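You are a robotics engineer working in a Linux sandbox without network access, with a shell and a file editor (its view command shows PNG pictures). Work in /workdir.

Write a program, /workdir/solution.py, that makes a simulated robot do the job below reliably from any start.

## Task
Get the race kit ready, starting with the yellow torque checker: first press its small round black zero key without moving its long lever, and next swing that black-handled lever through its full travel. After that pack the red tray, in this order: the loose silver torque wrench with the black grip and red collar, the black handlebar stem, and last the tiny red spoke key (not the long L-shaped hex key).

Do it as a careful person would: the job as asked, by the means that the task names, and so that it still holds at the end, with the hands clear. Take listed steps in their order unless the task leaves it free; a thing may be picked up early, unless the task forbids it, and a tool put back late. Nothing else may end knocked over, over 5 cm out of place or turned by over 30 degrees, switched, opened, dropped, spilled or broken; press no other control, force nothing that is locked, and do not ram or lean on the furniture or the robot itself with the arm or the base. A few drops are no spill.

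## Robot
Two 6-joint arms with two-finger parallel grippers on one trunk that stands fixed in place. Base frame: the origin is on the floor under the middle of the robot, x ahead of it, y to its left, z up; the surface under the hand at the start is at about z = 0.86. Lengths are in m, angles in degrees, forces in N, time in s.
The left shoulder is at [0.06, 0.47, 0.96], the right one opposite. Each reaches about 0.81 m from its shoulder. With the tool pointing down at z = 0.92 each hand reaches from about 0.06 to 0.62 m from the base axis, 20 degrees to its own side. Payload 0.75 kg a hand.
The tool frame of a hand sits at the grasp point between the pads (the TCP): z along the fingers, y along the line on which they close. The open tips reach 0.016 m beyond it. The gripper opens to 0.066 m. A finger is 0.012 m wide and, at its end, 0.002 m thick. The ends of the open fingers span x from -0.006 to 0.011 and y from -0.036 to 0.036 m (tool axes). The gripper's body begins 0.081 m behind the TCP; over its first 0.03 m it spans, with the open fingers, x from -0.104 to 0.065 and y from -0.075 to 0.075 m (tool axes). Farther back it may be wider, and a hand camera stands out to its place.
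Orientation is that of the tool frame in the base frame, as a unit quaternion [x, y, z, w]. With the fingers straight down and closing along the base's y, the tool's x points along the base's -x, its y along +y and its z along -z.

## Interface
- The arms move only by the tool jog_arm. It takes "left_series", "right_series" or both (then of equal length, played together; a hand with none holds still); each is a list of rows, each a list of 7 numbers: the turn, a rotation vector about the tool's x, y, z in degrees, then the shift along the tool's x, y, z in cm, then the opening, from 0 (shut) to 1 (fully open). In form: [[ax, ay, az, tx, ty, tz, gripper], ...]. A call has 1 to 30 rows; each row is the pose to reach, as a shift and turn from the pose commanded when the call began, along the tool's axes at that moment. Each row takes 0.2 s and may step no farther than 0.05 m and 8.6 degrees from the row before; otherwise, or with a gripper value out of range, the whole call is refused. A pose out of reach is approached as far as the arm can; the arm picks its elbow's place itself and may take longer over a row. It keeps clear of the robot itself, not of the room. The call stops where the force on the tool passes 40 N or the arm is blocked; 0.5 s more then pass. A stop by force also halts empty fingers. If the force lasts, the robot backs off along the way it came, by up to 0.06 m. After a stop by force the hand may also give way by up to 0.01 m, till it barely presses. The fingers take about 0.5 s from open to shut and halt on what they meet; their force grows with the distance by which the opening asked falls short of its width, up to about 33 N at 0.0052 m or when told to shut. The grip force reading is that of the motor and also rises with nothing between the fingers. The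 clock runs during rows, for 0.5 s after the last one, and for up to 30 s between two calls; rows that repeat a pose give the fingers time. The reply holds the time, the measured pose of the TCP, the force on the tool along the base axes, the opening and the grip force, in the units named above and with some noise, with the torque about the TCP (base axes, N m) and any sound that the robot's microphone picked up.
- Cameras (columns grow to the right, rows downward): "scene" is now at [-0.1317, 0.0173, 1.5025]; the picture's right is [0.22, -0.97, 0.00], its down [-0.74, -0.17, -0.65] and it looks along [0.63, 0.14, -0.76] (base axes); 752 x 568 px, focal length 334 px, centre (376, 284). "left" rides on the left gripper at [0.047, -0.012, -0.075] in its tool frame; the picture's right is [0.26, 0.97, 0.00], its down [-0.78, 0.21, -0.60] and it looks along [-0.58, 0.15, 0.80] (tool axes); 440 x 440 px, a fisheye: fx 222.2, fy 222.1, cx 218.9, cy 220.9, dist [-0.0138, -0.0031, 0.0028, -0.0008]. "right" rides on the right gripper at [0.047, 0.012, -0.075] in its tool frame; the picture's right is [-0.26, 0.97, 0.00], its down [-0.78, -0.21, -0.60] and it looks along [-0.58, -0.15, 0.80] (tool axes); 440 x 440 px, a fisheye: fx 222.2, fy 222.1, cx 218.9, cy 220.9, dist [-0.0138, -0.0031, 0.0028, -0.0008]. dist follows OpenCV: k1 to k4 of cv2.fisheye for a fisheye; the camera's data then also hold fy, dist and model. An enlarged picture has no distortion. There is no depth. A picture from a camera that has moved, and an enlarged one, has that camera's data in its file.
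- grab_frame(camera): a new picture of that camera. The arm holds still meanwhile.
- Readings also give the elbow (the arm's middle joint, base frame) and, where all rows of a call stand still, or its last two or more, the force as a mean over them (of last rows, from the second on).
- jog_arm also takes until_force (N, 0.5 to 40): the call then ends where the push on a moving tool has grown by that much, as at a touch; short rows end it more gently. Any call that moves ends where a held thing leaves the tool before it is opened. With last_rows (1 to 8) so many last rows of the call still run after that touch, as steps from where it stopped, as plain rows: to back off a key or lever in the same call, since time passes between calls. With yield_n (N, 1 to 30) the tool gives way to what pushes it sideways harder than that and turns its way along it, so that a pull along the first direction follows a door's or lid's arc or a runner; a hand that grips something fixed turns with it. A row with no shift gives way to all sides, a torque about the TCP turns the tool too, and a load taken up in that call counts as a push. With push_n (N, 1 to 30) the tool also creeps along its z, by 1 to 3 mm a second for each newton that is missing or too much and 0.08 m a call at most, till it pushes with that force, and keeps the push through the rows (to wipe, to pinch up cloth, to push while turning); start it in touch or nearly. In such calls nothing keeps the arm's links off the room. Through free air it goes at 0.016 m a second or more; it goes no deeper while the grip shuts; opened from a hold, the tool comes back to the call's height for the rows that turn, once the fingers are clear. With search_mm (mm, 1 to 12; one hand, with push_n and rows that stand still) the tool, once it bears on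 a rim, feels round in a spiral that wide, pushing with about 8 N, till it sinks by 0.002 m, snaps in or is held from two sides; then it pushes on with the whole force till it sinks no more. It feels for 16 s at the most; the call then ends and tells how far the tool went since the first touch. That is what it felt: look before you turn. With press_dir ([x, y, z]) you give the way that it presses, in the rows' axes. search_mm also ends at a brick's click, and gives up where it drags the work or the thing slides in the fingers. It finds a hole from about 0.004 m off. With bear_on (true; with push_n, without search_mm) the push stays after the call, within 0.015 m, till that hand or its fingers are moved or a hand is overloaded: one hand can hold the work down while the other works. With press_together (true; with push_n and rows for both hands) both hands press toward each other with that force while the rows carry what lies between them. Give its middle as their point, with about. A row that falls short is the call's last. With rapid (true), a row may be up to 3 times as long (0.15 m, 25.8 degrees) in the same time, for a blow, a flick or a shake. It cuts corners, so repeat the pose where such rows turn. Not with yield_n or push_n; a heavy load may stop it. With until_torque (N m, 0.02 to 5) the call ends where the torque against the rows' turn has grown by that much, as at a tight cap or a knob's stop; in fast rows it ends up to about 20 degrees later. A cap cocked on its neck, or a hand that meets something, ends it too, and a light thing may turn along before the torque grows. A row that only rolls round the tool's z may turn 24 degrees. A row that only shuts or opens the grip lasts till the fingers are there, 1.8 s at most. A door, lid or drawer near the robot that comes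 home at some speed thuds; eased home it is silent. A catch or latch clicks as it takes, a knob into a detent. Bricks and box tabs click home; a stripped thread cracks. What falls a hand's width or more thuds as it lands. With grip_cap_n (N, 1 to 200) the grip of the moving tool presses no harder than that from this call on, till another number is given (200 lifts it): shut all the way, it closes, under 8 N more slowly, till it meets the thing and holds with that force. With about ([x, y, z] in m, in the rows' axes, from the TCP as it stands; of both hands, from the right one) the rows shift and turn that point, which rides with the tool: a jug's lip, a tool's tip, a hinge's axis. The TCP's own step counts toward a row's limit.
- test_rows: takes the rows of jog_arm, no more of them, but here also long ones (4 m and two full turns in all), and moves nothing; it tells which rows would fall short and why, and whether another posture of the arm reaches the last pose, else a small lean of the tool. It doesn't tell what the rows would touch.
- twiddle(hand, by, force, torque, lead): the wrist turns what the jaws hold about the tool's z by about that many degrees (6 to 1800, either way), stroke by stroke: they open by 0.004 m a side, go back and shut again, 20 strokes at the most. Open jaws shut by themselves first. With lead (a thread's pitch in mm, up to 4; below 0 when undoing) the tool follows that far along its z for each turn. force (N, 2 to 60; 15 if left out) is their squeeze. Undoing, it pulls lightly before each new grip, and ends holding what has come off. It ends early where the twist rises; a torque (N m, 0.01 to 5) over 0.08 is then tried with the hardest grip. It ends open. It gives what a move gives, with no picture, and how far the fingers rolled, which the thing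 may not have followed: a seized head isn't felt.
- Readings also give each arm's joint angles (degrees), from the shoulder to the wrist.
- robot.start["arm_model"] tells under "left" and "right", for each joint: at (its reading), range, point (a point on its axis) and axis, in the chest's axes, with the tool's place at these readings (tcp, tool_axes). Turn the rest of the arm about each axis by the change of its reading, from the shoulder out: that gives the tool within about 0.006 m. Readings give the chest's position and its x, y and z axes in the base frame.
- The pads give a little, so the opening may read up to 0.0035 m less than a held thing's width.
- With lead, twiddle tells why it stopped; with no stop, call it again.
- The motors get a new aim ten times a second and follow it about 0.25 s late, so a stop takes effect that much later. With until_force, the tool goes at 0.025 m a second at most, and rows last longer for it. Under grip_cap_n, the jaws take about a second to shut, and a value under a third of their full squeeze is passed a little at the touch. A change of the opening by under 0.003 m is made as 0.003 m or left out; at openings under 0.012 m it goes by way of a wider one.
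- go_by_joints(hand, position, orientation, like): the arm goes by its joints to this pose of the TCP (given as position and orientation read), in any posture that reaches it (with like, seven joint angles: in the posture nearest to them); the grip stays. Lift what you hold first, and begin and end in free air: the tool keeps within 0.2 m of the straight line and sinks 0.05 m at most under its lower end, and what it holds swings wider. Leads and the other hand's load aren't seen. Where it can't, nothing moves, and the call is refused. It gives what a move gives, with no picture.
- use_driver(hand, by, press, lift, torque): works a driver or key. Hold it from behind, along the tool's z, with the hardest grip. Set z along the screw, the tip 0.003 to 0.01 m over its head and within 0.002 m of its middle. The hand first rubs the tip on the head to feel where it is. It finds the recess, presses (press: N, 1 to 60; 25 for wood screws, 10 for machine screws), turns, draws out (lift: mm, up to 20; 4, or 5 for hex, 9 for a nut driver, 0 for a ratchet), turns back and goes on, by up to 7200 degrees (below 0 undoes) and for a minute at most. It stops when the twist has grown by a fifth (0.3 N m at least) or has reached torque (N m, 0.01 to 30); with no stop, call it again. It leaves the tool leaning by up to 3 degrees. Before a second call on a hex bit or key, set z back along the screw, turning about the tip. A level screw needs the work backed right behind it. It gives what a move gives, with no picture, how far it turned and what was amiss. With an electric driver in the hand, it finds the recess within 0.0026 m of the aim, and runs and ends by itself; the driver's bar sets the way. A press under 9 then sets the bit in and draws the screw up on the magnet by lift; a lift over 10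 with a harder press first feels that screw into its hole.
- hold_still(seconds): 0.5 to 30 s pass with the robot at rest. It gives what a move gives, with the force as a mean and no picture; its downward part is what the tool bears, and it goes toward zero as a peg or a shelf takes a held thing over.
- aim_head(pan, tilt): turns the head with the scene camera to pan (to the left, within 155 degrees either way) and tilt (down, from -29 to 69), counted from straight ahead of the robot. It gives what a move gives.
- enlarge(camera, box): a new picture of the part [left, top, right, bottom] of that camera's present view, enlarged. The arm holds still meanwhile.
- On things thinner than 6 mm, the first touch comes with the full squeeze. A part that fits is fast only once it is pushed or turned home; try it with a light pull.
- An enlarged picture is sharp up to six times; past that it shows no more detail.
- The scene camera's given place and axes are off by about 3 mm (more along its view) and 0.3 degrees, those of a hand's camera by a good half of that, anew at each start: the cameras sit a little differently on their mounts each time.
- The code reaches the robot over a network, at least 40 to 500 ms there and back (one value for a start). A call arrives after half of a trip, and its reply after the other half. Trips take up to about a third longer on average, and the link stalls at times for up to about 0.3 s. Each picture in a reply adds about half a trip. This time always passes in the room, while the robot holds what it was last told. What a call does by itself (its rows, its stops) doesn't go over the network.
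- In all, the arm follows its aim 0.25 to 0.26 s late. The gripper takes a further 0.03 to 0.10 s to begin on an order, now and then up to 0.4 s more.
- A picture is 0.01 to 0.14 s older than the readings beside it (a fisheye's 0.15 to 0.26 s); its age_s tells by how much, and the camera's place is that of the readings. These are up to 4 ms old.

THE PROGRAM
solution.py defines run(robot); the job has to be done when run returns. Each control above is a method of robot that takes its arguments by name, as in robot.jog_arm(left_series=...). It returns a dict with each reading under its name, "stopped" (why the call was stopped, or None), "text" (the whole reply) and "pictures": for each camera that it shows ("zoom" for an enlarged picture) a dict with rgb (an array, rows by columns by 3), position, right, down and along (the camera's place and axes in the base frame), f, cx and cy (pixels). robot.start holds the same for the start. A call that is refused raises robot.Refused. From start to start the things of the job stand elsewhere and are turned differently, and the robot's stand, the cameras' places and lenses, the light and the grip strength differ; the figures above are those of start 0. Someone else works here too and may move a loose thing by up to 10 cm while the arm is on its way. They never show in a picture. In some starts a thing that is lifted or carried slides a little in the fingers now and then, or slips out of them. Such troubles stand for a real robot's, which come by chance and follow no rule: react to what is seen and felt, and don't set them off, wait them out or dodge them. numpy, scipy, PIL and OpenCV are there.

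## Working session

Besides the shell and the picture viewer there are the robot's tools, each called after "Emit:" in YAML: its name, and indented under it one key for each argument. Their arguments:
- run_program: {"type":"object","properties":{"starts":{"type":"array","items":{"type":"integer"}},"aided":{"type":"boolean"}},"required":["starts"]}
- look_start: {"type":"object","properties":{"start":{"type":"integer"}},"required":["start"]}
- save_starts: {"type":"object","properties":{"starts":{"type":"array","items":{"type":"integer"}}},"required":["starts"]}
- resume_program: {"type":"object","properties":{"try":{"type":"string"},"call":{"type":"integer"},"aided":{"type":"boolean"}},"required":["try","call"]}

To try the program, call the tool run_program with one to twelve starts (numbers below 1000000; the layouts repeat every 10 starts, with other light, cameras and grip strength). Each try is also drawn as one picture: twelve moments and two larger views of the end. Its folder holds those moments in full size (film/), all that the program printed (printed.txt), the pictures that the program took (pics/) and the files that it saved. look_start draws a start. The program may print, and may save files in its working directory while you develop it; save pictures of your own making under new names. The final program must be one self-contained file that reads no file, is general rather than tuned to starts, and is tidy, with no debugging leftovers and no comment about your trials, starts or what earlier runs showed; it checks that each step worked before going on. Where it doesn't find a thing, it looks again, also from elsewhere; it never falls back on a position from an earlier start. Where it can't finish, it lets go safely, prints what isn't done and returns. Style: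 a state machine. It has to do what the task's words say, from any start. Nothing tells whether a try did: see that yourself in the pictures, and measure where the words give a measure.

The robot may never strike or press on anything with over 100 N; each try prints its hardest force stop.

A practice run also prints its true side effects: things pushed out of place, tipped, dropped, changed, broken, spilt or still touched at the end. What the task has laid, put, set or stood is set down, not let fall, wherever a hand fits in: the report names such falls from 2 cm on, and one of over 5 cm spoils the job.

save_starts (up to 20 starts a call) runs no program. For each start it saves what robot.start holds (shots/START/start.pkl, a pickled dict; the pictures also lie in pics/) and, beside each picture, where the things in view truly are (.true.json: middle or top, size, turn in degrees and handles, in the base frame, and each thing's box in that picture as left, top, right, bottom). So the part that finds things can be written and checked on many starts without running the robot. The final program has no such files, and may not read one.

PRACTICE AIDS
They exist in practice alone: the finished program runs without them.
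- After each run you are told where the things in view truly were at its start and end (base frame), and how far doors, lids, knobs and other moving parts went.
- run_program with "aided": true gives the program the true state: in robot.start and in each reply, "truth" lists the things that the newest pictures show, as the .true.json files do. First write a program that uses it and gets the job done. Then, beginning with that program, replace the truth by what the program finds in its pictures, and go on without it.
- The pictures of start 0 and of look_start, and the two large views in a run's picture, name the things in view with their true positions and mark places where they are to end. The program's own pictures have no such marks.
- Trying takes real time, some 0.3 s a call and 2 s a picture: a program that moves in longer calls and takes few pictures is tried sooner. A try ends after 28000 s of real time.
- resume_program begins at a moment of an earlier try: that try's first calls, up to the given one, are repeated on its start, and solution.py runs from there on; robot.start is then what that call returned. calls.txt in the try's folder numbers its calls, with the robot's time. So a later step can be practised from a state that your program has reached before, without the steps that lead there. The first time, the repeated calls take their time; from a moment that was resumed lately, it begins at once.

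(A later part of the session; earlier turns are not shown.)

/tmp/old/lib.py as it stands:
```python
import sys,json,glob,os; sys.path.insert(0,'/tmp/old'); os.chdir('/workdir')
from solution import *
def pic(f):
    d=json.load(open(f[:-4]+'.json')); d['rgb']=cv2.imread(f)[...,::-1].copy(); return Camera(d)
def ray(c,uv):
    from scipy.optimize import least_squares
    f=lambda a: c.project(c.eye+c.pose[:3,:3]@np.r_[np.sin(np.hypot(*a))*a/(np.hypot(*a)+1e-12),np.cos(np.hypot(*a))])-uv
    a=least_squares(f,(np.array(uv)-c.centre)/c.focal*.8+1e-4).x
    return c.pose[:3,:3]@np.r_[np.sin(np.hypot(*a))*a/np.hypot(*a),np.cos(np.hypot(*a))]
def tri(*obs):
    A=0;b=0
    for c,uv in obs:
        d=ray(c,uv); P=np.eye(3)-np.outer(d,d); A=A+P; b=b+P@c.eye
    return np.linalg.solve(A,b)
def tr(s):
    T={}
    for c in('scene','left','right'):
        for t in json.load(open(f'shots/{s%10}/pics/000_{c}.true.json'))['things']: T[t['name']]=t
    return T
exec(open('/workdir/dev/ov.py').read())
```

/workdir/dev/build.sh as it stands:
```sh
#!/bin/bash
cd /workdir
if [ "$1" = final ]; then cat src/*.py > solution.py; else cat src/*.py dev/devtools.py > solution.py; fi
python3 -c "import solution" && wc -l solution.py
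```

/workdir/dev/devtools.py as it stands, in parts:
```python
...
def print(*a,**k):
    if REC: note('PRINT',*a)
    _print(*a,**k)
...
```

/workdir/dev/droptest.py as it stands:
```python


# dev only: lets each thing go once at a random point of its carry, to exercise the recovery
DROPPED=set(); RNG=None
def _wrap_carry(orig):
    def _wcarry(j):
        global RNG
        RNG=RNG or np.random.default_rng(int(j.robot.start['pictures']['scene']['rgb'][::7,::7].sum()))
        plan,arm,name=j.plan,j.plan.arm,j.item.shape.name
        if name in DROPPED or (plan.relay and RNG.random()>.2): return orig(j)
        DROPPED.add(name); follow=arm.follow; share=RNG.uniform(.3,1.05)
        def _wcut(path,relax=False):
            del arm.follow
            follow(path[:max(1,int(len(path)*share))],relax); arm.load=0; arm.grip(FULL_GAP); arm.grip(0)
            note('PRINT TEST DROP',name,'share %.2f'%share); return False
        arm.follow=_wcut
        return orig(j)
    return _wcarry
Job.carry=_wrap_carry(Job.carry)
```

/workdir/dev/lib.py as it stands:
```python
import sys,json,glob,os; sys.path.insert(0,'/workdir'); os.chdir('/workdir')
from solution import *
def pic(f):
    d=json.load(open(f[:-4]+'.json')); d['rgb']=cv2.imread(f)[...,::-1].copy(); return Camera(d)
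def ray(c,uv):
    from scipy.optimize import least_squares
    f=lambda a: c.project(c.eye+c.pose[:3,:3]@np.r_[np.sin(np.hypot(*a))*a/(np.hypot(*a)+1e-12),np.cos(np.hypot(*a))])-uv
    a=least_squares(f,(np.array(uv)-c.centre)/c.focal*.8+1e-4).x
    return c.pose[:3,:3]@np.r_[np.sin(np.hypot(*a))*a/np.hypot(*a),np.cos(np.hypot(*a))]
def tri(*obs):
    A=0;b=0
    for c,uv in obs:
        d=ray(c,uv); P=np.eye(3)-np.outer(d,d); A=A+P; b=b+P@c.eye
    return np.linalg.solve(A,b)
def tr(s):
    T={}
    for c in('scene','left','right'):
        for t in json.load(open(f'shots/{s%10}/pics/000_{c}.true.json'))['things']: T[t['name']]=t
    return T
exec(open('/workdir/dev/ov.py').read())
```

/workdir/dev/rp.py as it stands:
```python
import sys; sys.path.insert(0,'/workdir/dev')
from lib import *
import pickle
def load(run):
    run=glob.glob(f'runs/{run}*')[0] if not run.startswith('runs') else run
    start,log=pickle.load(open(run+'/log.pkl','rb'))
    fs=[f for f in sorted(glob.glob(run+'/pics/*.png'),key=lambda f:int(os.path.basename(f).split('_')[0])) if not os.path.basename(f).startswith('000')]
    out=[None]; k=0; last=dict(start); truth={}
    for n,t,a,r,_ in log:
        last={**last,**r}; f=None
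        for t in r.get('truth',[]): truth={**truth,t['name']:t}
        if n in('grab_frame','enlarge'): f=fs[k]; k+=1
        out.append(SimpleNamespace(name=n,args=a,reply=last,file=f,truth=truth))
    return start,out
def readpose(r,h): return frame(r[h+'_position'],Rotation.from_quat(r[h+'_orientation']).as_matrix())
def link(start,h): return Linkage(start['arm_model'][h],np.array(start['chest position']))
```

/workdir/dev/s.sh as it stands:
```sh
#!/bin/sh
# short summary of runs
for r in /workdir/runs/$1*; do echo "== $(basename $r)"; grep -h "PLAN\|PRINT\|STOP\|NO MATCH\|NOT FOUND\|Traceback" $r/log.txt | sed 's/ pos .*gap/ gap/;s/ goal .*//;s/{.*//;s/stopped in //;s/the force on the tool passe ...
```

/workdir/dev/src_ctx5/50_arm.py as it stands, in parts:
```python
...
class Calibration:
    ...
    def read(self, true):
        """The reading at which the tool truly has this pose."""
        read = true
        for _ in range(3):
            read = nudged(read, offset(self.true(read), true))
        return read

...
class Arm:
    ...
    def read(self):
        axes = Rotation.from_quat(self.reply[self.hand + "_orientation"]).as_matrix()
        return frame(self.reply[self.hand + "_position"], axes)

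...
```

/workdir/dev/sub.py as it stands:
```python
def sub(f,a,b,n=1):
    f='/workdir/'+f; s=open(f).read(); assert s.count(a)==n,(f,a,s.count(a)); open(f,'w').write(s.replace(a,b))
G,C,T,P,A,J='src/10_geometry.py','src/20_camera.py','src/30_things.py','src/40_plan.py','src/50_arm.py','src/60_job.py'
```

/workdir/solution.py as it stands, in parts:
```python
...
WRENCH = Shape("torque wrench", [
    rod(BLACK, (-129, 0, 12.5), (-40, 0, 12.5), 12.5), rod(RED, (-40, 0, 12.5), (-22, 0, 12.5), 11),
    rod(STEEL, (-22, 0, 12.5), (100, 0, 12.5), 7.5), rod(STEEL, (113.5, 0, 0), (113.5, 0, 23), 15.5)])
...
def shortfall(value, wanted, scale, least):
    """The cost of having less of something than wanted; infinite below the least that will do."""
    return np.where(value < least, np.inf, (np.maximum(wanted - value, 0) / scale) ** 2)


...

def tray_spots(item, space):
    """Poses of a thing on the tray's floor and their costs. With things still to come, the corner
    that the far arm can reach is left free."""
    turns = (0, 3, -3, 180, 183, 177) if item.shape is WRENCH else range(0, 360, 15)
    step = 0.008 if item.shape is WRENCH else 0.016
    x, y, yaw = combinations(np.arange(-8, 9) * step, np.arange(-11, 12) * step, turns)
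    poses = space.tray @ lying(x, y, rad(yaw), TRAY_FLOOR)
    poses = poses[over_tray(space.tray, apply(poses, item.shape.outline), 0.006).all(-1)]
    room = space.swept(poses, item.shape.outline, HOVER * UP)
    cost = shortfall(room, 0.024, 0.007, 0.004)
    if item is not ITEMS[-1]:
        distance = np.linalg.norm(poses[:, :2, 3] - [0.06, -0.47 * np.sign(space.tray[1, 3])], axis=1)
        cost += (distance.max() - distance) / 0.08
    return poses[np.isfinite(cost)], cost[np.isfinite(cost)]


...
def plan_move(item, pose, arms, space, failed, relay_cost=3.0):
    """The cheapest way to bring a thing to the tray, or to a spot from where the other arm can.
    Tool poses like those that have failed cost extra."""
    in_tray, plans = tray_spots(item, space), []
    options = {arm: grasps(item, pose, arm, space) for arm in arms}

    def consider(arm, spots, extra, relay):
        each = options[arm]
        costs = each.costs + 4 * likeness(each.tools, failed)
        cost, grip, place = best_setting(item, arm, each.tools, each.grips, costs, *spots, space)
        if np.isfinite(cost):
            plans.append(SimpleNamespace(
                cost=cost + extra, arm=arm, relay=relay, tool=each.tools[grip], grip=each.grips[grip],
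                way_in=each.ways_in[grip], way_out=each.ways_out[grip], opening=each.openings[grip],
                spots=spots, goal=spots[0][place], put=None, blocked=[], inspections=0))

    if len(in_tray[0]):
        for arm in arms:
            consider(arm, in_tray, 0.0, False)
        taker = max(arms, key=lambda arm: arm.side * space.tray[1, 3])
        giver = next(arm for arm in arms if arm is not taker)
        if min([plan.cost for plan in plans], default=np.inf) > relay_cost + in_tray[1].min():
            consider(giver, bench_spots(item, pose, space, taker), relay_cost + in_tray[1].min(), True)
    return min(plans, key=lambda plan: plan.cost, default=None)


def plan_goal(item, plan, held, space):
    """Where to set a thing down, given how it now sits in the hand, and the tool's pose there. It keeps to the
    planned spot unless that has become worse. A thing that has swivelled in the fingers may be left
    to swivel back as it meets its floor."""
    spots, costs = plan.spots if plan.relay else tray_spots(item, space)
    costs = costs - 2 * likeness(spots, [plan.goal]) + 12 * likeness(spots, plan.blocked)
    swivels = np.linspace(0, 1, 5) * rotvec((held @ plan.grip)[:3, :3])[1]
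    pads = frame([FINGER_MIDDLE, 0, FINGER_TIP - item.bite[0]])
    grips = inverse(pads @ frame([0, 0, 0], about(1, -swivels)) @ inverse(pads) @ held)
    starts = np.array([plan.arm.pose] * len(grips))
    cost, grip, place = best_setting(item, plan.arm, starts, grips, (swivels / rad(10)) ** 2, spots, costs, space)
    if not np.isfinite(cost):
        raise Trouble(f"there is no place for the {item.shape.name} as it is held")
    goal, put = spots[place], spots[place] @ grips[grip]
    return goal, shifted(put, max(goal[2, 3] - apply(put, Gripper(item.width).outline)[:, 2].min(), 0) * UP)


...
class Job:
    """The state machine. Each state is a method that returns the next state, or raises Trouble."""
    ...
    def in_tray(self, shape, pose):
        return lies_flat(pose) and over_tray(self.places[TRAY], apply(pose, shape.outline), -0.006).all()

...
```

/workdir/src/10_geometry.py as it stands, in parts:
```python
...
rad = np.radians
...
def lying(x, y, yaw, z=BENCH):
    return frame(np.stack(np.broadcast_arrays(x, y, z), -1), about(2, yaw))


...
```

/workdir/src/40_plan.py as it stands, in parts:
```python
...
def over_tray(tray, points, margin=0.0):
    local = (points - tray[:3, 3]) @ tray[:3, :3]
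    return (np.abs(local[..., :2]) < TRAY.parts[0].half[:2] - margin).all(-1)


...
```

```bash
cd /workdir && cat > dev/resumehook.py <<'E'


# dev only: resumes with the checker done and whatever lies in the tray counted as packed
def _wrap_decide(orig):
    def _wdecide(j):
        if not j.zeroed:
            j.zeroed=j.swung=True
            if WRENCH in j.places and j.in_tray(WRENCH,j.places[WRENCH]): j.packed[WRENCH]=j.places[WRENCH]
        return orig(j)
    return _wdecide
Job.decide=_wrap_decide(Job.decide)
E
dev/build.sh && cat dev/resumehook.py >> solution.py; for s in 64 67 78; do grep -B1 "TEST DROP stem" runs/015_start$s/log.txt | head -1 | cut -c1-40; done; sed -n '226,230p' runs/015_start64/calls.txt | cut -c1-120
```

```text
1864 solution.py
#233 t311 carry/go/grip l n4 pos [512.7 
#225 t308 carry/go/grip l n4 pos [500.5 
#328 t506 carry/go/grip l n4 pos [498.1 
226 301.9 s jog_arm
227 303.7 s jog_arm
228 304.8 s hold_still
229 304.9 s grab_frame
230 305.5 s enlarge
```

Emit:
resume_program:
  try: "runs/015_start64"
  call: 234
  aided: true

```text
start 64: the program ran to its end; ended at 582 s after 182 calls; force stops 0; side effects: st wrench was dropped, not set down; torque wrench was let fall 7 cm into its place; picture: runs/016_start64/film.png
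truly, at the start (base frame, m): torque checker zero key middle [0.48, -0.078, 0.925], slid to -0.0 (shut 0.0, open 0.004); torque checker lever middle [0.535, -0.168, 0.945], turned to 0.0 degrees (shut 0.0, open 30.0); torque wrench middle [0.3, -0.241, 0.876], turned 90.0 degrees; race tray top [0.36, 0.2, 0.864], turned 0.0 degrees; stem middle [0.535, 0.059, 0.88], turned 0.0 degrees; spoke key middle [0.4, -0.1, 0.867], turned 0.0 degrees; red race tray middle [0.36, 0.2, 0.885], turned 0.0 degrees; microfibre cloth middle [0.308, -0.043, 0.861], its own corners [[0.235, 0.036, 0.861], [0.231, -0.111, 0.863], [0.378, -0.119, 0.861], [0.382, 0.028, 0.863]], 100% lying open
truly, at the end (base frame, m): torque checker zero key middle [0.48, -0.078, 0.925], slid to -0.0 (shut 0.0, open 0.004); torque checker lever middle [0.535, -0.168, 0.945], turned to 0.0 degrees (shut 0.0, open 30.0); torque wrench middle [0.358, 0.219, 0.88], turned 180.0 degrees; race tray top [0.357, 0.197, 0.864], turned 3.0 degrees; stem middle [0.406, 0.153, 0.885], turned 4.0 degrees; spoke key middle [0.279, 0.16, 0.871], turned 18.0 degrees; clamped wheel middle [0.5, -0.76, 1.27], turned to 0.0 degrees (shut 0.0, open 360.0); red race tray middle [0.357, 0.197, 0.885], turned 3.0 degrees; brake pad middle [0.55, 0.46, 0.862], turned -90.0 degrees; hex key middle [0.571, 0.315, 0.869], turned -80.0 degrees
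truly, parts that move: torque checker zero key slides from 0 (shut) to 4 (open) mm: -0 at the start, -0 to 4 on the way, -0 at the end; torque checker lever turns from 0 (shut) to 30 (open) degrees: 0 at the start, 0 to 30 on the way, 0 at the end; clamped wheel turns from 0 (shut) to 360 (open) degrees: 0 at the start, 0 to 0 on the way, 0 at the end; chains drawer slides from 0 (shut) to 470 (open) mm: 0 at the start, 0 to 0 on the way, 0 at the end; cassettes drawer slides from 0 (shut) to 470 (open) mm: 0 at the start, 0 to 0 on the way, 0 at the end; thickness gauge plunger slides from 0 (shut) to 45 (open) mm: -0 at the start, -0 to -0 on the way, -0 at the end
The race kit is ready.
```

Emit:
resume_program:
  try: "runs/015_start67"
  call: 226
  aided: true

```text
start 67: the program ran to its end; ended at 590 s after 182 calls; force stops 0; side effects: none; picture: runs/017_start67/film.png
truly, at the start (base frame, m): torque checker zero key middle [0.48, -0.078, 0.925], slid to -0.0 (shut 0.0, open 0.004); torque checker lever middle [0.535, -0.168, 0.945], turned to 0.0 degrees (shut 0.0, open 30.0); torque wrench middle [0.39, -0.259, 0.875], turned -176.0 degrees; race tray top [0.36, 0.2, 0.864], turned 0.0 degrees; stem middle [0.535, 0.059, 0.88], turned 0.0 degrees; spoke key middle [0.412, -0.194, 0.866], turned 28.0 degrees; microfibre cloth middle [0.308, -0.043, 0.861], its own corners [[0.235, 0.036, 0.861], [0.231, -0.111, 0.863], [0.378, -0.119, 0.861], [0.382, 0.028, 0.863]], 100% lying open; brake pad middle [0.55, 0.46, 0.862], turned -90.0 degrees; red race tray middle [0.36, 0.2, 0.885], turned 0.0 degrees; hex key middle [0.571, 0.315, 0.869], turned -80.0 degrees; brake pad middle [0.6, 0.51, 0.862], turned -60.0 degrees
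truly, at the end (base frame, m): torque checker zero key middle [0.48, -0.078, 0.925], slid to -0.0 (shut 0.0, open 0.004); torque checker lever middle [0.535, -0.168, 0.945], turned to 0.1 degrees (shut 0.0, open 30.0); torque wrench middle [0.369, 0.246, 0.88], turned -177.0 degrees; race tray top [0.361, 0.199, 0.864], turned 0.0 degrees; stem middle [0.409, 0.183, 0.885], turned 0.0 degrees; spoke key middle [0.283, 0.164, 0.871], turned 62.0 degrees; red race tray middle [0.361, 0.199, 0.885], turned 0.0 degrees; clamped wheel middle [0.5, -0.76, 1.27], turned to 0.0 degrees (shut 0.0, open 360.0); brake pad middle [0.55, 0.46, 0.862], turned -90.0 degrees; hex key middle [0.571, 0.315, 0.869], turned -80.0 degrees
truly, parts that move: torque checker zero key slides from 0 (shut) to 4 (open) mm: -0 at the start, -0 to 4 on the way, -0 at the end; torque checker lever turns from 0 (shut) to 30 (open) degrees: 0 at the start, 0 to 30 on the way, 0.1 at the end; clamped wheel turns from 0 (shut) to 360 (open) degrees: 0 at the start, 0 to 0 on the way, 0 at the end; chains drawer slides from 0 (shut) to 470 (open) mm: 0 at the start, 0 to 0 on the way, 0 at the end; scale tare key slides from 0 (shut) to 4 (open) mm: -0 at the start, -0 to -0 on the way, -0 at the end; cassettes drawer slides from 0 (shut) to 470 (open) mm: 0 at the start, 0 to 0 on the way, 0 at the end; thickness gauge plunger slides from 0 (shut) to 45 (open) mm: -0 at the start, -0 to -0 on the way, -0 at the end
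The race kit is ready.
```

```bash
cd /workdir && grep -E "shove|PLAN|found stem|fit stem" runs/016_start64/log.txt | sed 's/ lag .* F / F /' | cut -c1-160 | head -26
```

```text
#5 found stem [502. 60.5 860.] yaw -1.3 tilt 0.0 q0.85 v1.00 truth err [9.8 2.6 -4.] yaw -2.0 tilt 14
NO PLAN
#26 t382 shove/grip l n4 pos [220.9 498.7 1119.9] F [-4.3 0. -4.6] gap 0.0 spare 216 
#27 t387 shove/go l n19 pos [401.8 66.7 972.6] err [2. 2.5 0.9] F [-10.9 15.6 -2.6] gap 0.0 spare 83 
#29 fit stem [498. 65.7 860.] yaw 3.8 tilt 0.0 q0.88 v0.24 moved [-4. 5.2 0.] [0. 0. 5.2] truth err [5.8 7.7 -4.] yaw -2.0 tilt 14
#30 t390 shove/descend/move l n2 pos [395.4 68.3 958.6] err [-0.3 -1.2 -4.1] F [12.7 -19.5 1.6] gap 0.0 spare 97 
#31 t391 shove/descend/move l n1 pos [395.4 70.8 949.] err [-0.3 1.3 0.4] F [10.6 -17.7 0.8] gap 0.0 spare 103 
#32 t392 shove/descend/move l n1 pos [396.4 69.6 943.4] err [0.7 0.1 4.4] F [2.1 -2.2 6.4] gap 0.0 spare 107 
#33 t392 shove/descend/move l n1 pos [395.2 69.5 932.1] err [-0.6 0.1 -1.3] F [-1.6 3.3 2.6] gap 0.0 spare 107 
#34 t393 shove/descend/move l n1 pos [395. 69.6 923.8] err [-0.7 0.1 1.7] F [2.7 -2.4 6.9] gap 0.0 spare 110 
#35 t394 shove/descend/move l n1 pos [394.6 70.1 913.8] err [-1.1 0.6 0.] F [1.6 -3.5 7.8] gap 0.0 spare 114 
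#36 t395 shove/descend/move l n1 pos [396.9 70. 903.1] err [1.2 0.5 -0.7] F [1.8 -3. 6.2] gap 0.0 spare 117 
#37 t396 shove/descend/move l n1 pos [396.5 69.8 899.9] err [0.8 0.4 -0.2] F [1.3 -3.7 7.2] gap 0.0 spare 117 
#38 t396 shove/descend/move l n1 pos [395.3 69.4 896.] err [-0.4 -0. -0.9] F [1.3 -0.6 4.4] gap 0.0 spare 118 
#39 t398 shove/move l n6 pos [457.5 67.9 898.1] err [-0.2 -0.1 1.5] F [-14.5 16.3 -2.6] gap 0.0 spare 80 
#46 found stem [545. 60.7 860.] yaw -4.7 tilt 0.0 q0.85 v1.00 truth err [6.7 2.8 -4.] yaw -5.0 tilt 12
#46 PLAN stem left tray cost 8.8 tilt23 roll20 open 57 spare 27/21 -> 139/113 room 8 goal [411. 155.] 3 tcp [8. 0. 30.]
#51 fit stem [542.8 56. 860.] yaw -3.7 tilt 0.0 q0.80 v1.00 moved [-2.1 -4.7 0.] [0. 0. 1.] truth err [4.6 -1.9 -4.] yaw -5.0 tilt 12
#57 fit stem [543.3 56.3 860.] yaw -3.9 tilt 0.0 q0.79 v1.00 moved [-1.6 -4.3 0.] [0. 0. 0.8] truth err [5.1 -1.6 -4.] yaw -5.0 tilt 12
#70 fit stem [526.2 51.4 948.7] yaw -4.8 tilt 19.4 q0.83 v0.96 moved [-0. 2.2 6.1] [-0.1 -0.7 0.3] truth err [4.4 2.1 -0.4] yaw -4.0 tilt 17
#74 fit stem [407.8 155.1 942.3] yaw 3.7 tilt 0.9 q0.91 v0.96 moved [-0.2 -0. -0.1] [-0.1 1.2 -0.] truth err [5.9 2.1 1.3] yaw 4.0 tilt 2
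#94 found stem [411.6 156.4 864.] yaw 4.2 tilt 0.0 q0.82 v1.00 truth err [4.4 3.3 -1.] yaw 4.0 tilt 0
#94 PLAN spoke key right relay cost 3.9 tilt12 roll1 open 62 spare 115/92 -> 74/52 room 14 goal [355. 0.] 30 tcp [-1. 0. 21.]
#138 found stem [412. 156.2 864.] yaw 4.2 tilt 0.0 q0.82 v1.00 truth err [4.7 3.1 -1.] yaw 4.0 tilt 0
#138 PLAN spoke key left tray cost 0.9 tilt8 roll0 open 62 spare 65/44 -> 232/201 room 34 goal [282. 164.] 18 tcp [0. 0. 24.]
#182 found stem [412.3 156.1 864.] yaw 4.2 tilt 0.0 q0.82 v1.00 truth err [5.1 3. -1.] yaw 4.0 tilt 0
```

```bash
cd /workdir/dev && cat > d1.py <<'E'
from rp import *
import re
N={'wrench':'torque wrench','stem':'stem','spoke':'spoke key'}
for run in sorted(glob.glob('runs/01[2345]_start*')):
    start,L=load(run); txt=open(run+'/log.txt').read().split('\n'); k=0; item=None
    for i,l in enumerate(txt):
        m=re.match(r'#(\d+)',l); k=int(m.group(1)) if m else k
        if ' PLAN ' in l: item=N[l.split()[2]]
        if 'is not in the fingers' in l:
            forced='TEST DROP' in txt[i-1]
            k2=next(j for j in range(k,len(L)) if L[j].name=='enlarge')+2
            p=np.array(L[k2].truth[item]['centre']); tr_=L[k2].truth['red race tray']; inn=over_tray(lying(*tr_['centre'][:2],rad(tr_['yaw'])),p)
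            if not inn and forced: continue
            Z=np.array([L[j].truth[item]['centre'] for j in range(k2,len(L))])
            print(run[5:],item[-6:],'forced' if forced else 'REAL '+l.split()[1],'in' if inn else 'out',(p*1e3).round(),'top z %.0f'%(1e3*Z[:,2].max()),'moved %.0f'%(1e3*np.linalg.norm(Z[-1,:2]-p[:2])),'farthest %.0f'%(1e3*np.linalg.norm(Z[:,:2]-p[:2],axis=1).max()))
E
python3 d1.py
```

```text
012_start43 ke key REAL carry: out [ 446. -196.  866.] top z 948 moved 395 farthest 396
013_start54 wrench REAL carry: out [ 287. -156.  876.] top z 952 moved 415 farthest 418
013_start59 wrench REAL grasp: out [ 373. -238.  876.] top z 957 moved 523 farthest 527
013_start59 stem REAL inspect: out [528.  78. 880.] top z 963 moved 195 farthest 196
014_start60 wrench forced in [326. 144. 880.] top z 952 moved 74 farthest 84
014_start60 stem forced in [407. 165. 886.] top z 954 moved 23 farthest 23
014_start60 ke key forced in [277. 144. 871.] top z 948 moved 3 farthest 4
014_start61 stem forced in [452. 133. 911.] top z 984 moved 75 farthest 82
014_start61 stem REAL grasp: in [452. 158. 910.] top z 984 moved 58 farthest 65
014_start61 ke key forced in [286. 197. 871.] top z 941 moved 12 farthest 12
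014_start62 wrench REAL grasp: out [330. -29. 876.] top z 953 moved 302 farthest 305
014_start62 stem forced in [470. 143. 885.] top z 959 moved 52 farthest 55
014_start65 wrench forced in [334. 112. 906.] top z 980 moved 98 farthest 102
014_start65 stem forced in [399. 150. 912.] top z 987 moved 128 farthest 132
014_start69 stem forced in [448. 174. 910.] top z 987 moved 62 farthest 67
014_start78 wrench forced in [321. 109. 903.] top z 904 moved 4 farthest 4
015_start63 stem forced in [414. 177. 885.] top z 961 moved 10 farthest 11
015_start63 ke key forced in [285. 127. 871.] top z 946 moved 12 farthest 12
015_start64 wrench forced in [352. 233. 880.] top z 953 moved 15 farthest 16
015_start66 stem REAL grasp: out [520.  59. 884.] top z 984 moved 178 farthest 180
015_start66 stem forced in [456. 143. 910.] top z 984 moved 74 farthest 76
015_start66 ke key forced in [292. 159. 871.] top z 944 moved 10 farthest 36
015_start69 wrench forced in [343. 270. 880.] top z 954 moved 13 farthest 15
015_start69 stem forced in [409. 198. 885.] top z 957 moved 16 farthest 17
015_start78 wrench forced in [337. 102. 903.] top z 977 moved 35 farthest 114
```

```bash
cd /workdir/dev && cat > ed.py <<'E'
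from sub import *
sub(P,'''def tray_spots(item, space):
    """Poses of a thing on the tray's floor and their costs. With things still to come, the corner
    that the far arm can reach is left free."""''','''def tray_spots(item, origin, space):
    """Poses of a thing on the tray's floor and their costs. With things still to come, the corner that
    the far arm can reach is left free. What has fallen into the tray is laid anew, clear of where it fell."""''')
sub(P,'''    cost = shortfall(room, 0.024, 0.007, 0.004)
''','''    cost = shortfall(room, 0.024, 0.007, 0.004) + shortfall(np.linalg.norm(poses[:, :2, 3] - origin[:2, 3], axis=1), 0.05, 0.005, 0)
''')
sub(P,'''tray_spots(item, space), []''','''tray_spots(item, pose, space), []''')
sub(P,'''else tray_spots(item, space)''','''else tray_spots(item, plan.origin, space)''')
sub(P,'''spots=spots, goal=''','''origin=pose, spots=spots, goal=''')
E
python3 ed.py && ./build.sh && cat droptest.py >> ../solution.py; cd ..
```

```text
1864 solution.py
```

Emit:
run_program:
  starts: [80,81,82,83,85,88]
  aided: true

```text
start 80: the program ran to its end; ended at 535 s after 319 calls; force stops 0; side effects: spoke key was dropped, not set down; spoke key was let fall 6 cm into its place; picture: runs/018_start80/film.png
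truly, at the start (base frame, m): torque checker zero key middle [0.48, -0.078, 0.925], slid to -0.0 (shut 0.0, open 0.004); torque checker lever middle [0.535, -0.168, 0.945], turned to 0.0 degrees (shut 0.0, open 30.0); torque wrench middle [0.384, -0.199, 0.875], turned 151.0 degrees; race tray top [0.36, 0.2, 0.864], turned 0.0 degrees; stem middle [0.561, 0.118, 0.88], turned 102.0 degrees; spoke key middle [0.394, -0.062, 0.867], turned -134.0 degrees; microfibre cloth middle [0.308, -0.043, 0.861], its own corners [[0.235, 0.036, 0.861], [0.231, -0.111, 0.863], [0.378, -0.119, 0.861], [0.382, 0.028, 0.863]], 100% lying open; brake pad middle [0.55, 0.46, 0.862], turned -90.0 degrees; red race tray middle [0.36, 0.2, 0.885], turned 0.0 degrees; hex key middle [0.571, 0.315, 0.869], turned -80.0 degrees; brake pad middle [0.6, 0.51, 0.862], turned -60.0 degrees
truly, at the end (base frame, m): torque checker zero key middle [0.48, -0.078, 0.925], slid to -0.0 (shut 0.0, open 0.004); torque checker lever middle [0.535, -0.168, 0.945], turned to 0.0 degrees (shut 0.0, open 30.0); torque wrench middle [0.371, 0.253, 0.88], turned -180.0 degrees; race tray top [0.363, 0.208, 0.864], turned 0.0 degrees; stem middle [0.388, 0.186, 0.885], turned 0.0 degrees; spoke key middle [0.299, 0.138, 0.871], turned -14.0 degrees; clamped wheel middle [0.5, -0.76, 1.27], turned to 0.0 degrees (shut 0.0, open 360.0); red race tray middle [0.363, 0.208, 0.885], turned 0.0 degrees; brake pad middle [0.55, 0.46, 0.862], turned -90.0 degrees; hex key middle [0.571, 0.315, 0.869], turned -80.0 degrees
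truly, parts that move: torque checker zero key slides from 0 (shut) to 4 (open) mm: -0 at the start, -0 to 4 on the way, -0 at the end; torque checker lever turns from 0 (shut) to 30 (open) degrees: 0 at the start, 0 to 30 on the way, 0 at the end; clamped wheel turns from 0 (shut) to 360 (open) degrees: 0 at the start, 0 to 0 on the way, 0 at the end; chains drawer slides from 0 (shut) to 470 (open) mm: 0 at the start, 0 to 0 on the way, 0 at the end; scale tare key slides from 0 (shut) to 4 (open) mm: -0 at the start, -0 to -0 on the way, -0 at the end; cassettes drawer slides from 0 (shut) to 470 (open) mm: 0 at the start, 0 to 0 on the way, 0 at the end; thickness gauge plunger slides from 0 (shut) to 45 (open) mm: -0 at the start, -0 to -0 on the way, -0 at the end
carry: the torque wrench is not in the fingers
carry: the stem is not in the fingers
carry: the spoke key is not in the fingers
The race kit is ready.

start 81: the program ran to its end; ended at 567 s after 389 calls; force stops 0; side effects: spoke key was dropped, not set down; spoke key was let fall 7 cm into its place; picture: runs/018_start81/film.png
truly, at the start (base frame, m): torque checker zero key middle [0.48, -0.078, 0.925], slid to -0.0 (shut 0.0, open 0.004); torque checker lever middle [0.535, -0.168, 0.945], turned to 0.0 degrees (shut 0.0, open 30.0); torque wrench middle [0.327, -0.153, 0.876], turned 102.0 degrees; race tray top [0.36, 0.2, 0.864], turned 0.0 degrees; stem middle [0.535, 0.059, 0.88], turned 0.0 degrees; spoke key middle [0.405, -0.187, 0.866], turned 45.0 degrees; microfibre cloth middle [0.308, -0.043, 0.861], its own corners [[0.235, 0.036, 0.861], [0.231, -0.111, 0.863], [0.378, -0.119, 0.861], [0.382, 0.028, 0.863]], 100% lying open; brake pad middle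 [0.55, 0.46, 0.862], turned -90.0 degrees; red race tray middle [0.36, 0.2, 0.885], turned 0.0 degrees; hex key middle [0.571, 0.315, 0.869], turned -80.0 degrees; brake pad middle [0.6, 0.51, 0.862], turned -60.0 degrees
truly, at the end (base frame, m): torque checker zero key middle [0.48, -0.078, 0.925], slid to -0.0 (shut 0.0, open 0.004); torque checker lever middle [0.535, -0.168, 0.945], turned to 0.1 degrees (shut 0.0, open 30.0); torque wrench middle [0.364, 0.254, 0.884], turned -177.0 degrees; race tray top [0.363, 0.2, 0.864], turned 0.0 degrees; stem middle [0.411, 0.201, 0.885], turned 0.0 degrees; spoke key middle [0.302, 0.14, 0.871], turned 44.0 degrees; red race tray middle [0.363, 0.2, 0.885], turned 0.0 degrees; clamped wheel middle [0.5, -0.76, 1.27], turned to 0.0 degrees (shut 0.0, open 360.0); brake pad middle [0.55, 0.46, 0.862], turned -90.0 degrees; hex key middle [0.571, 0.315, 0.869], turned -80.0 degrees
truly, parts that move: torque checker zero key slides from 0 (shut) to 4 (open) mm: -0 at the start, -0 to 4 on the way, -0 at the end; torque checker lever turns from 0 (shut) to 30 (open) degrees: 0 at the start, 0 to 30 on the way, 0.1 at the end; clamped wheel turns from 0 (shut) to 360 (open) degrees: 0 at the start, 0 to 0 on the way, 0 at the end; chains drawer slides from 0 (shut) to 470 (open) mm: 0 at the start, 0 to 0 on the way, 0 at the end; cassettes drawer slides from 0 (shut) to 470 (open) mm: 0 at the start, 0 to 0 on the way, 0 at the end; thickness gauge plunger slides from 0 (shut) to 45 (open) mm: -0 at the start, -0 to -0 on the way, -0 at the end
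carry: the torque wrench is not in the fingers
carry: the stem is not in the fingers
carry: the spoke key is not in the fingers
grasp: the spoke key is not where it was
grasp: the spoke key is not where it was
The race kit is ready.

start 82: the program ran to its end; ended at 1212 s after 586 calls; force stops 1, the hardest at 40 N; side effects: race tray was pushed out of place; stem was dropped, not set down; stem was let fall 8 cm into its place; picture: runs/018_start82/film.png
truly, at the start (base frame, m): torque checker zero key middle [0.53, -0.078, 0.925], slid to -0.0 (shut 0.0, open 0.004); torque checker lever middle [0.585, -0.168, 0.945], turned to 0.0 degrees (shut 0.0, open 30.0); torque wrench middle [0.332, -0.183, 0.876], turned -83.0 degrees; race tray top [0.41, 0.2, 0.864], turned 0.0 degrees; stem middle [0.585, 0.059, 0.88], turned 0.0 degrees; spoke key middle [0.518, -0.169, 0.866], turned -57.0 degrees; microfibre cloth middle [0.358, -0.043, 0.861], its own corners [[0.285, 0.036, 0.861], [0.281, -0.111, 0.863], [0.428, -0.119, 0.861], [0.432, 0.028, 0.863]], 100% lying open; red race tray middle [0.41, 0.2, 0.885], turned 0.0 degrees; brake pad middle [0.6, 0.46, 0.862], turned -90.0 degrees; hex key middle [0.621, 0.315, 0.869], turned -80.0 degrees
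truly, at the end (base frame, m): torque checker zero key middle [0.53, -0.078, 0.925], slid to -0.0 (shut 0.0, open 0.004); torque checker lever middle [0.585, -0.168, 0.945], turned to 0.0 degrees (shut 0.0, open 30.0); torque wrench middle [0.689, 0.414, 0.893], turned -108.0 degrees; race tray top [0.599, 0.425, 0.896], turned -107.0 degrees; stem middle [0.489, 0.44, 0.88], turned -167.0 degrees; spoke key middle [0.518, -0.169, 0.866], turned -57.0 degrees; clamped wheel middle [0.55, -0.76, 1.27], turned to 0.0 degrees (shut 0.0, open 360.0); red race tray middle [0.603, 0.424, 0.916], turned -107.0 degrees
truly, parts that move: torque checker zero key slides from 0 (shut) to 4 (open) mm: -0 at the start, -0 to 4 on the way, -0 at the end; torque checker lever turns from 0 (shut) to 30 (open) degrees: 0 at the start, 0 to 30 on the way, 0 at the end; clamped wheel turns from 0 (shut) to 360 (open) degrees: 0 at the start, 0 to 0 on the way, 0 at the end; chains drawer slides from 0 (shut) to 470 (open) mm: 0 at the start, 0 to 0 on the way, 0 at the end; cassettes drawer slides from 0 (shut) to 470 (open) mm: 0 at the start, 0 to 0 on the way, 0 at the end; chainrings drawer slides from 0 (shut) to 470 (open) mm: 0 at the start, 0 to 0 on the way, 0 at the end; thickness gauge plunger slides from 0 (shut) to 45 (open) mm: -0 at the start, -0 to 1.1 on the way, -0 at the end; scale tare key slides from 0 (shut) to 4 (open) mm: -0 at the start, -0 to -0 on the way, -0 at the end
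carry: the torque wrench is not in the fingers
grasp: the stem is not in the fingers
carry: the stem is not in the fingers
carry: the stem is not in the fingers
shove: the torque wrench is not where it was
shove: the torque wrench is not where it was
shove: the torque wrench is not where it was
shove: the torque wrench is not where it was
shove: the torque wrench is not where it was
shove: the torque wrench is not where it was
shove: the torque wrench is not where it was
shove: the torque wrench is not where it was
Not done: pack the torque wrench; pack the stem; pack the spoke key

start 83: the program ran to its end; ended at 819 s after 449 calls; force stops 0; side effects: none; picture: runs/018_start83/film.png
truly, at the start (base frame, m): torque checker zero key middle [0.48, -0.078, 0.925], slid to -0.0 (shut 0.0, open 0.004); torque checker lever middle [0.535, -0.168, 0.945], turned to 0.0 degrees (shut 0.0, open 30.0); torque wrench middle [0.284, -0.177, 0.876], turned 108.0 degrees; race tray top [0.36, 0.2, 0.864], turned 0.0 degrees; stem middle [0.535, 0.059, 0.88], turned 0.0 degrees; spoke key middle [0.472, -0.147, 0.866], turned -94.0 degrees; microfibre cloth middle [0.308, -0.043, 0.861], its own corners [[0.235, 0.036, 0.861], [0.231, -0.111, 0.864], [0.378, -0.119, 0.861], [0.382, 0.028, 0.863]], 100% lying open; brake pad middle [0.55, 0.46, 0.862], turned -90.0 degrees; red race tray middle [0.36, 0.2, 0.885], turned 0.0 degrees; hex key middle [0.571, 0.315, 0.869], turned -80.0 degrees; brake pad middle [0.6, 0.51, 0.862], turned -60.0 degrees
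truly, at the end (base frame, m): torque checker zero key middle [0.48, -0.078, 0.925], slid to -0.0 (shut 0.0, open 0.004); torque checker lever middle [0.535, -0.168, 0.945], turned to 0.0 degrees (shut 0.0, open 30.0); torque wrench middle [0.366, 0.25, 0.88], turned -176.0 degrees; race tray top [0.362, 0.206, 0.864], turned 2.0 degrees; stem middle [0.41, 0.191, 0.885], turned 2.0 degrees; spoke key middle [0.333, 0.141, 0.871], turned -103.0 degrees; red race tray middle [0.362, 0.206, 0.885], turned 2.0 degrees; brake pad middle [0.55, 0.46, 0.862], turned -90.0 degrees; clamped wheel middle [0.5, -0.76, 1.27], turned to 0.0 degrees (shut 0.0, open 360.0); hex key middle [0.571, 0.315, 0.869], turned -80.0 degrees
truly, parts that move: torque checker zero key slides from 0 (shut) to 4 (open) mm: -0 at the start, -0 to 4 on the way, -0 at the end; torque checker lever turns from 0 (shut) to 30 (open) degrees: 0 at the start, 0 to 30 on the way, 0 at the end; clamped wheel turns from 0 (shut) to 360 (open) degrees: 0 at the start, 0 to 0 on the way, 0 at the end; chains drawer slides from 0 (shut) to 470 (open) mm: 0 at the start, 0 to 0 on the way, 0 at the end; scale tare key slides from 0 (shut) to 4 (open) mm: -0 at the start, -0 to -0 on the way, -0 at the end; cassettes drawer slides from 0 (shut) to 470 (open) mm: 0 at the start, 0 to 0 on the way, 0 at the end; thickness gauge plunger slides from 0 (shut) to 45 (open) mm: -0 at the start, -0 to -0 on the way, -0 at the end
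grasp: the torque wrench is not in the fingers
carry: the torque wrench is not in the fingers
carry: the stem is not in the fingers
grasp: the stem is not in the fingers
grasp: the spoke key is not where it was
carry: the spoke key is not in the fingers
The race kit is ready.

start 85: the program ran to its end; ended at 678 s after 413 calls; force stops 0; side effects: none; picture: runs/018_start85/film.png
truly, at the start (base frame, m): torque checker zero key middle [0.48, -0.078, 0.925], slid to -0.0 (shut 0.0, open 0.004); torque checker lever middle [0.535, -0.168, 0.945], turned to 0.0 degrees (shut 0.0, open 30.0); torque wrench middle [0.368, -0.279, 0.875], turned -160.0 degrees; race tray top [0.328, 0.208, 0.864], turned 91.0 degrees; stem middle [0.535, 0.059, 0.88], turned 0.0 degrees; spoke key middle [0.373, -0.127, 0.867], turned 168.0 degrees; microfibre cloth middle [0.308, -0.043, 0.861], its own corners [[0.235, 0.036, 0.861], [0.231, -0.111, 0.863], [0.378, -0.119, 0.861], [0.382, 0.028, 0.863]], 100% lying open; brake pad middle [0.55, 0.46, 0.862], turned -90.0 degrees; red race tray middle [0.328, 0.208, 0.885], turned 91.0 degrees; hex key middle [0.571, 0.315, 0.869], turned -80.0 degrees; brake pad middle [0.6, 0.51, 0.862], turned -60.0 degrees
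truly, at the end (base frame, m): torque checker zero key middle [0.48, -0.078, 0.925], slid to -0.0 (shut 0.0, open 0.004); torque checker lever middle [0.535, -0.168, 0.945], turned to 0.1 degrees (shut 0.0, open 30.0); torque wrench middle [0.362, 0.206, 0.88], turned -91.0 degrees; race tray top [0.33, 0.206, 0.864], turned 91.0 degrees; stem middle [0.298, 0.251, 0.885], turned 92.0 degrees; spoke key middle [0.303, 0.107, 0.871], turned -149.0 degrees; red race tray middle [0.33, 0.206, 0.885], turned 91.0 degrees; clamped wheel middle [0.5, -0.76, 1.27], turned to 0.0 degrees (shut 0.0, open 360.0); brake pad middle [0.55, 0.46, 0.862], turned -90.0 degrees; hex key middle [0.571, 0.315, 0.869], turned -80.0 degrees
truly, parts that move: torque checker zero key slides from 0 (shut) to 4 (open) mm: -0 at the start, -0 to 4 on the way, -0 at the end; torque checker lever turns from 0 (shut) to 30 (open) degrees: 0 at the start, 0 to 30 on the way, 0.1 at the end; clamped wheel turns from 0 (shut) to 360 (open) degrees: 0 at the start, 0 to 0 on the way, 0 at the end; chains drawer slides from 0 (shut) to 470 (open) mm: 0 at the start, 0 to 0 on the way, 0 at the end; scale tare key slides from 0 (shut) to 4 (open) mm: -0 at the start, -0 to -0 on the way, -0 at the end; cassettes drawer slides from 0 (shut) to 470 (open) mm: 0 at the start, 0 to 0 on the way, 0 at the end; thickness gauge plunger slides from 0 (shut) to 45 (open) mm: -0 at the start, -0 to -0 on the way, -0 at the end
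carry: the torque wrench is not in the fingers
carry: the stem is not in the fingers
carry: the spoke key is not in the fingers
grasp: the spoke key is not where it was
The race kit is ready.

start 88: the program ran to its end; ended at 767 s after 465 calls; force stops 2, the hardest at 43 N; side effects: spoke key was dropped, not set down; spoke key was let fall 11 cm into its place; picture: runs/018_start88/film.png
truly, at the start (base frame, m): torque checker zero key middle [0.53, -0.128, 0.925], slid to -0.0 (shut 0.0, open 0.004); torque checker lever middle [0.585, -0.218, 0.945], turned to 0.0 degrees (shut 0.0, open 30.0); torque wrench middle [0.342, -0.248, 0.876], turned 100.0 degrees; race tray top [0.382, 0.146, 0.864], turned 92.0 degrees; stem middle [0.595, 0.059, 0.88], turned 120.0 degrees; spoke key middle [0.532, -0.229, 0.866], turned -40.0 degrees; microfibre cloth middle [0.358, -0.093, 0.861], its own corners [[0.285, -0.014, 0.861], [0.281, -0.161, 0.864], [0.428, -0.169, 0.861], [0.432, -0.022, 0.863]], 100% lying open; brake pad middle [0.6, 0.41, 0.862], turned -90.0 degrees; red race tray middle [0.382, 0.146, 0.885], turned 92.0 degrees
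truly, at the end (base frame, m): torque checker zero key middle [0.53, -0.128, 0.925], slid to -0.0 (shut 0.0, open 0.004); torque checker lever middle [0.585, -0.218, 0.945], turned to 0.1 degrees (shut 0.0, open 30.0); torque wrench middle [0.357, 0.148, 0.88], turned 88.0 degrees; race tray top [0.38, 0.153, 0.864], turned 90.0 degrees; stem middle [0.431, 0.197, 0.886], turned 90.0 degrees; spoke key middle [0.517, 0.014, 0.874], turned 142.0 degrees
truly, parts that move: torque checker zero key slides from 0 (shut) to 4 (open) mm: -0 at the start, -0 to 4 on the way, -0 at the end; torque checker lever turns from 0 (shut) to 30 (open) degrees: 0 at the start, 0 to 30 on the way, 0.1 at the end; chains drawer slides from 0 (shut) to 470 (open) mm: 0 at the start, 0 to 0 on the way, 0 at the end; cassettes drawer slides from 0 (shut) to 470 (open) mm: 0 at the start, 0 to 0 on the way, 0 at the end; chainrings drawer slides from 0 (shut) to 470 (open) mm: 0 at the start, 0 to 0 on the way, 0 at the end; thickness gauge plunger slides from 0 (shut) to 45 (open) mm: -0 at the start, -0 to -0 on the way, -0 at the end; scale tare key slides from 0 (shut) to 4 (open) mm: -0 at the start, -0 to -0 on the way, -0 at the end
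grasp: the torque wrench is not in the fingers
carry: the torque wrench is not in the fingers
grasp: the torque wrench is not where it was
grasp: the stem is not in the fingers
carry: the stem is not in the fingers
carry: the spoke key is not in the fingers
shove: no hand can get at the spoke key where it lies
shove: no hand can get at the spoke key where it lies
shove: no hand can get at the spoke key where it lies
shove: no hand can get at the spoke key where it lies
shove: no hand can get at the spoke key where it lies
shove: no hand can get at the spoke key where it lies
shove: no hand can get at the spoke key where it lies
shove: no hand can get at the spoke key where it lies
shove: no hand can get at the spoke key where it lies
shove: no hand can get at the spoke key where it lies
Not done: pack the spoke key
```

```bash
cd /workdir; dev/s.sh 018_start82 22; cd dev; cat > tm.py <<'E'
from rp import *
start,L=load(sys.argv[1]); p0=None
for k in range(1,len(L)):
    t=L[k].truth.get('red race tray')
    if t:
        p=np.r_[t['centre'],t['yaw']/500]
        if p0 is not None and np.abs(p-p0).max()>.004: print(k,t['centre'],t['yaw'])
        if p0 is None or np.abs(p-p0).max()>.004: p0=p
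E
python3 tm.py 018_start82 | head
```

```text
== 018_start82
#87 PLAN wrench right relay cost 7.2 tilt9 roll-4 open 46 spare 219/190 -> 81/59 room 45
PRINT TEST DROP wrench share 0.66
PRINT carry: the wrench is not in the fingers
#119 PLAN wrench right relay cost 7.4 tilt0 roll0 open 46 spare 126/101 -> 86/64 room 45
#161 PLAN wrench left tray cost 4.2 tilt28 roll0 open 46 spare 87/103 -> 252/223 room 45
#207 PLAN stem left tray cost 18.1 tilt31 roll20 open 64 spare 21/28 -> 156/131 room 4
#228 t303 grasp/move l n7 gap 0.0 spare 33 STOP row 7 (left hand): the held thing left the tool
PRINT grasp: the stem is not in the fingers
#237 PLAN stem left tray cost 25.5 tilt31 roll24 open 64 spare 18/21 -> 144/119 room 4
#264 t356 carry/go l n6 gap 0.0 spare 63 STOP row 6 (left hand): the held thing left the tool
PRINT TEST DROP stem share 0.62
PRINT carry: the stem is not in the fingers
#272 PLAN stem left tray cost 7.7 tilt21 roll-8 open 64 spare 48/46 -> 159/133 room 7
#283 look NO MATCH shift [0. 0. 0.] [0. 0. 0.]
#295 look NO MATCH shift [0. 0. 0.] [0. 0. 0.]
#299 look NO MATCH shift [0. 0. 0.] [0. 0. 0.]
#303 look NO MATCH shift [0. 0. 0.] [0. 0. 0.]
#309 t431 carry/go l n9 gap 51.1 spare 135 STOP row 9 (left hand):  40 N 
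PRINT carry: the stem is not in the fingers
#312 t437 survey/park/go l n26 gap 0.0 spare 163 STOP row 9 (left hand): the held thing left the tool
#317 NOT FOUND wrench best 0.28
#320 NOT FOUND wrench best 0.38
292 [0.385, 0.195, 0.916] 0.0
294 [0.384, 0.193, 0.92] 0.0
297 [0.329, 0.314, 0.922] 3.0
301 [0.331, 0.456, 0.945] 6.0
305 [0.523, 0.409, 0.938] -157.0
309 [0.677, 0.315, 0.918] -153.0
310 [0.674, 0.326, 0.929] -160.0
311 [0.683, 0.32, 0.931] -159.0
312 [0.603, 0.424, 0.916] -107.0
```

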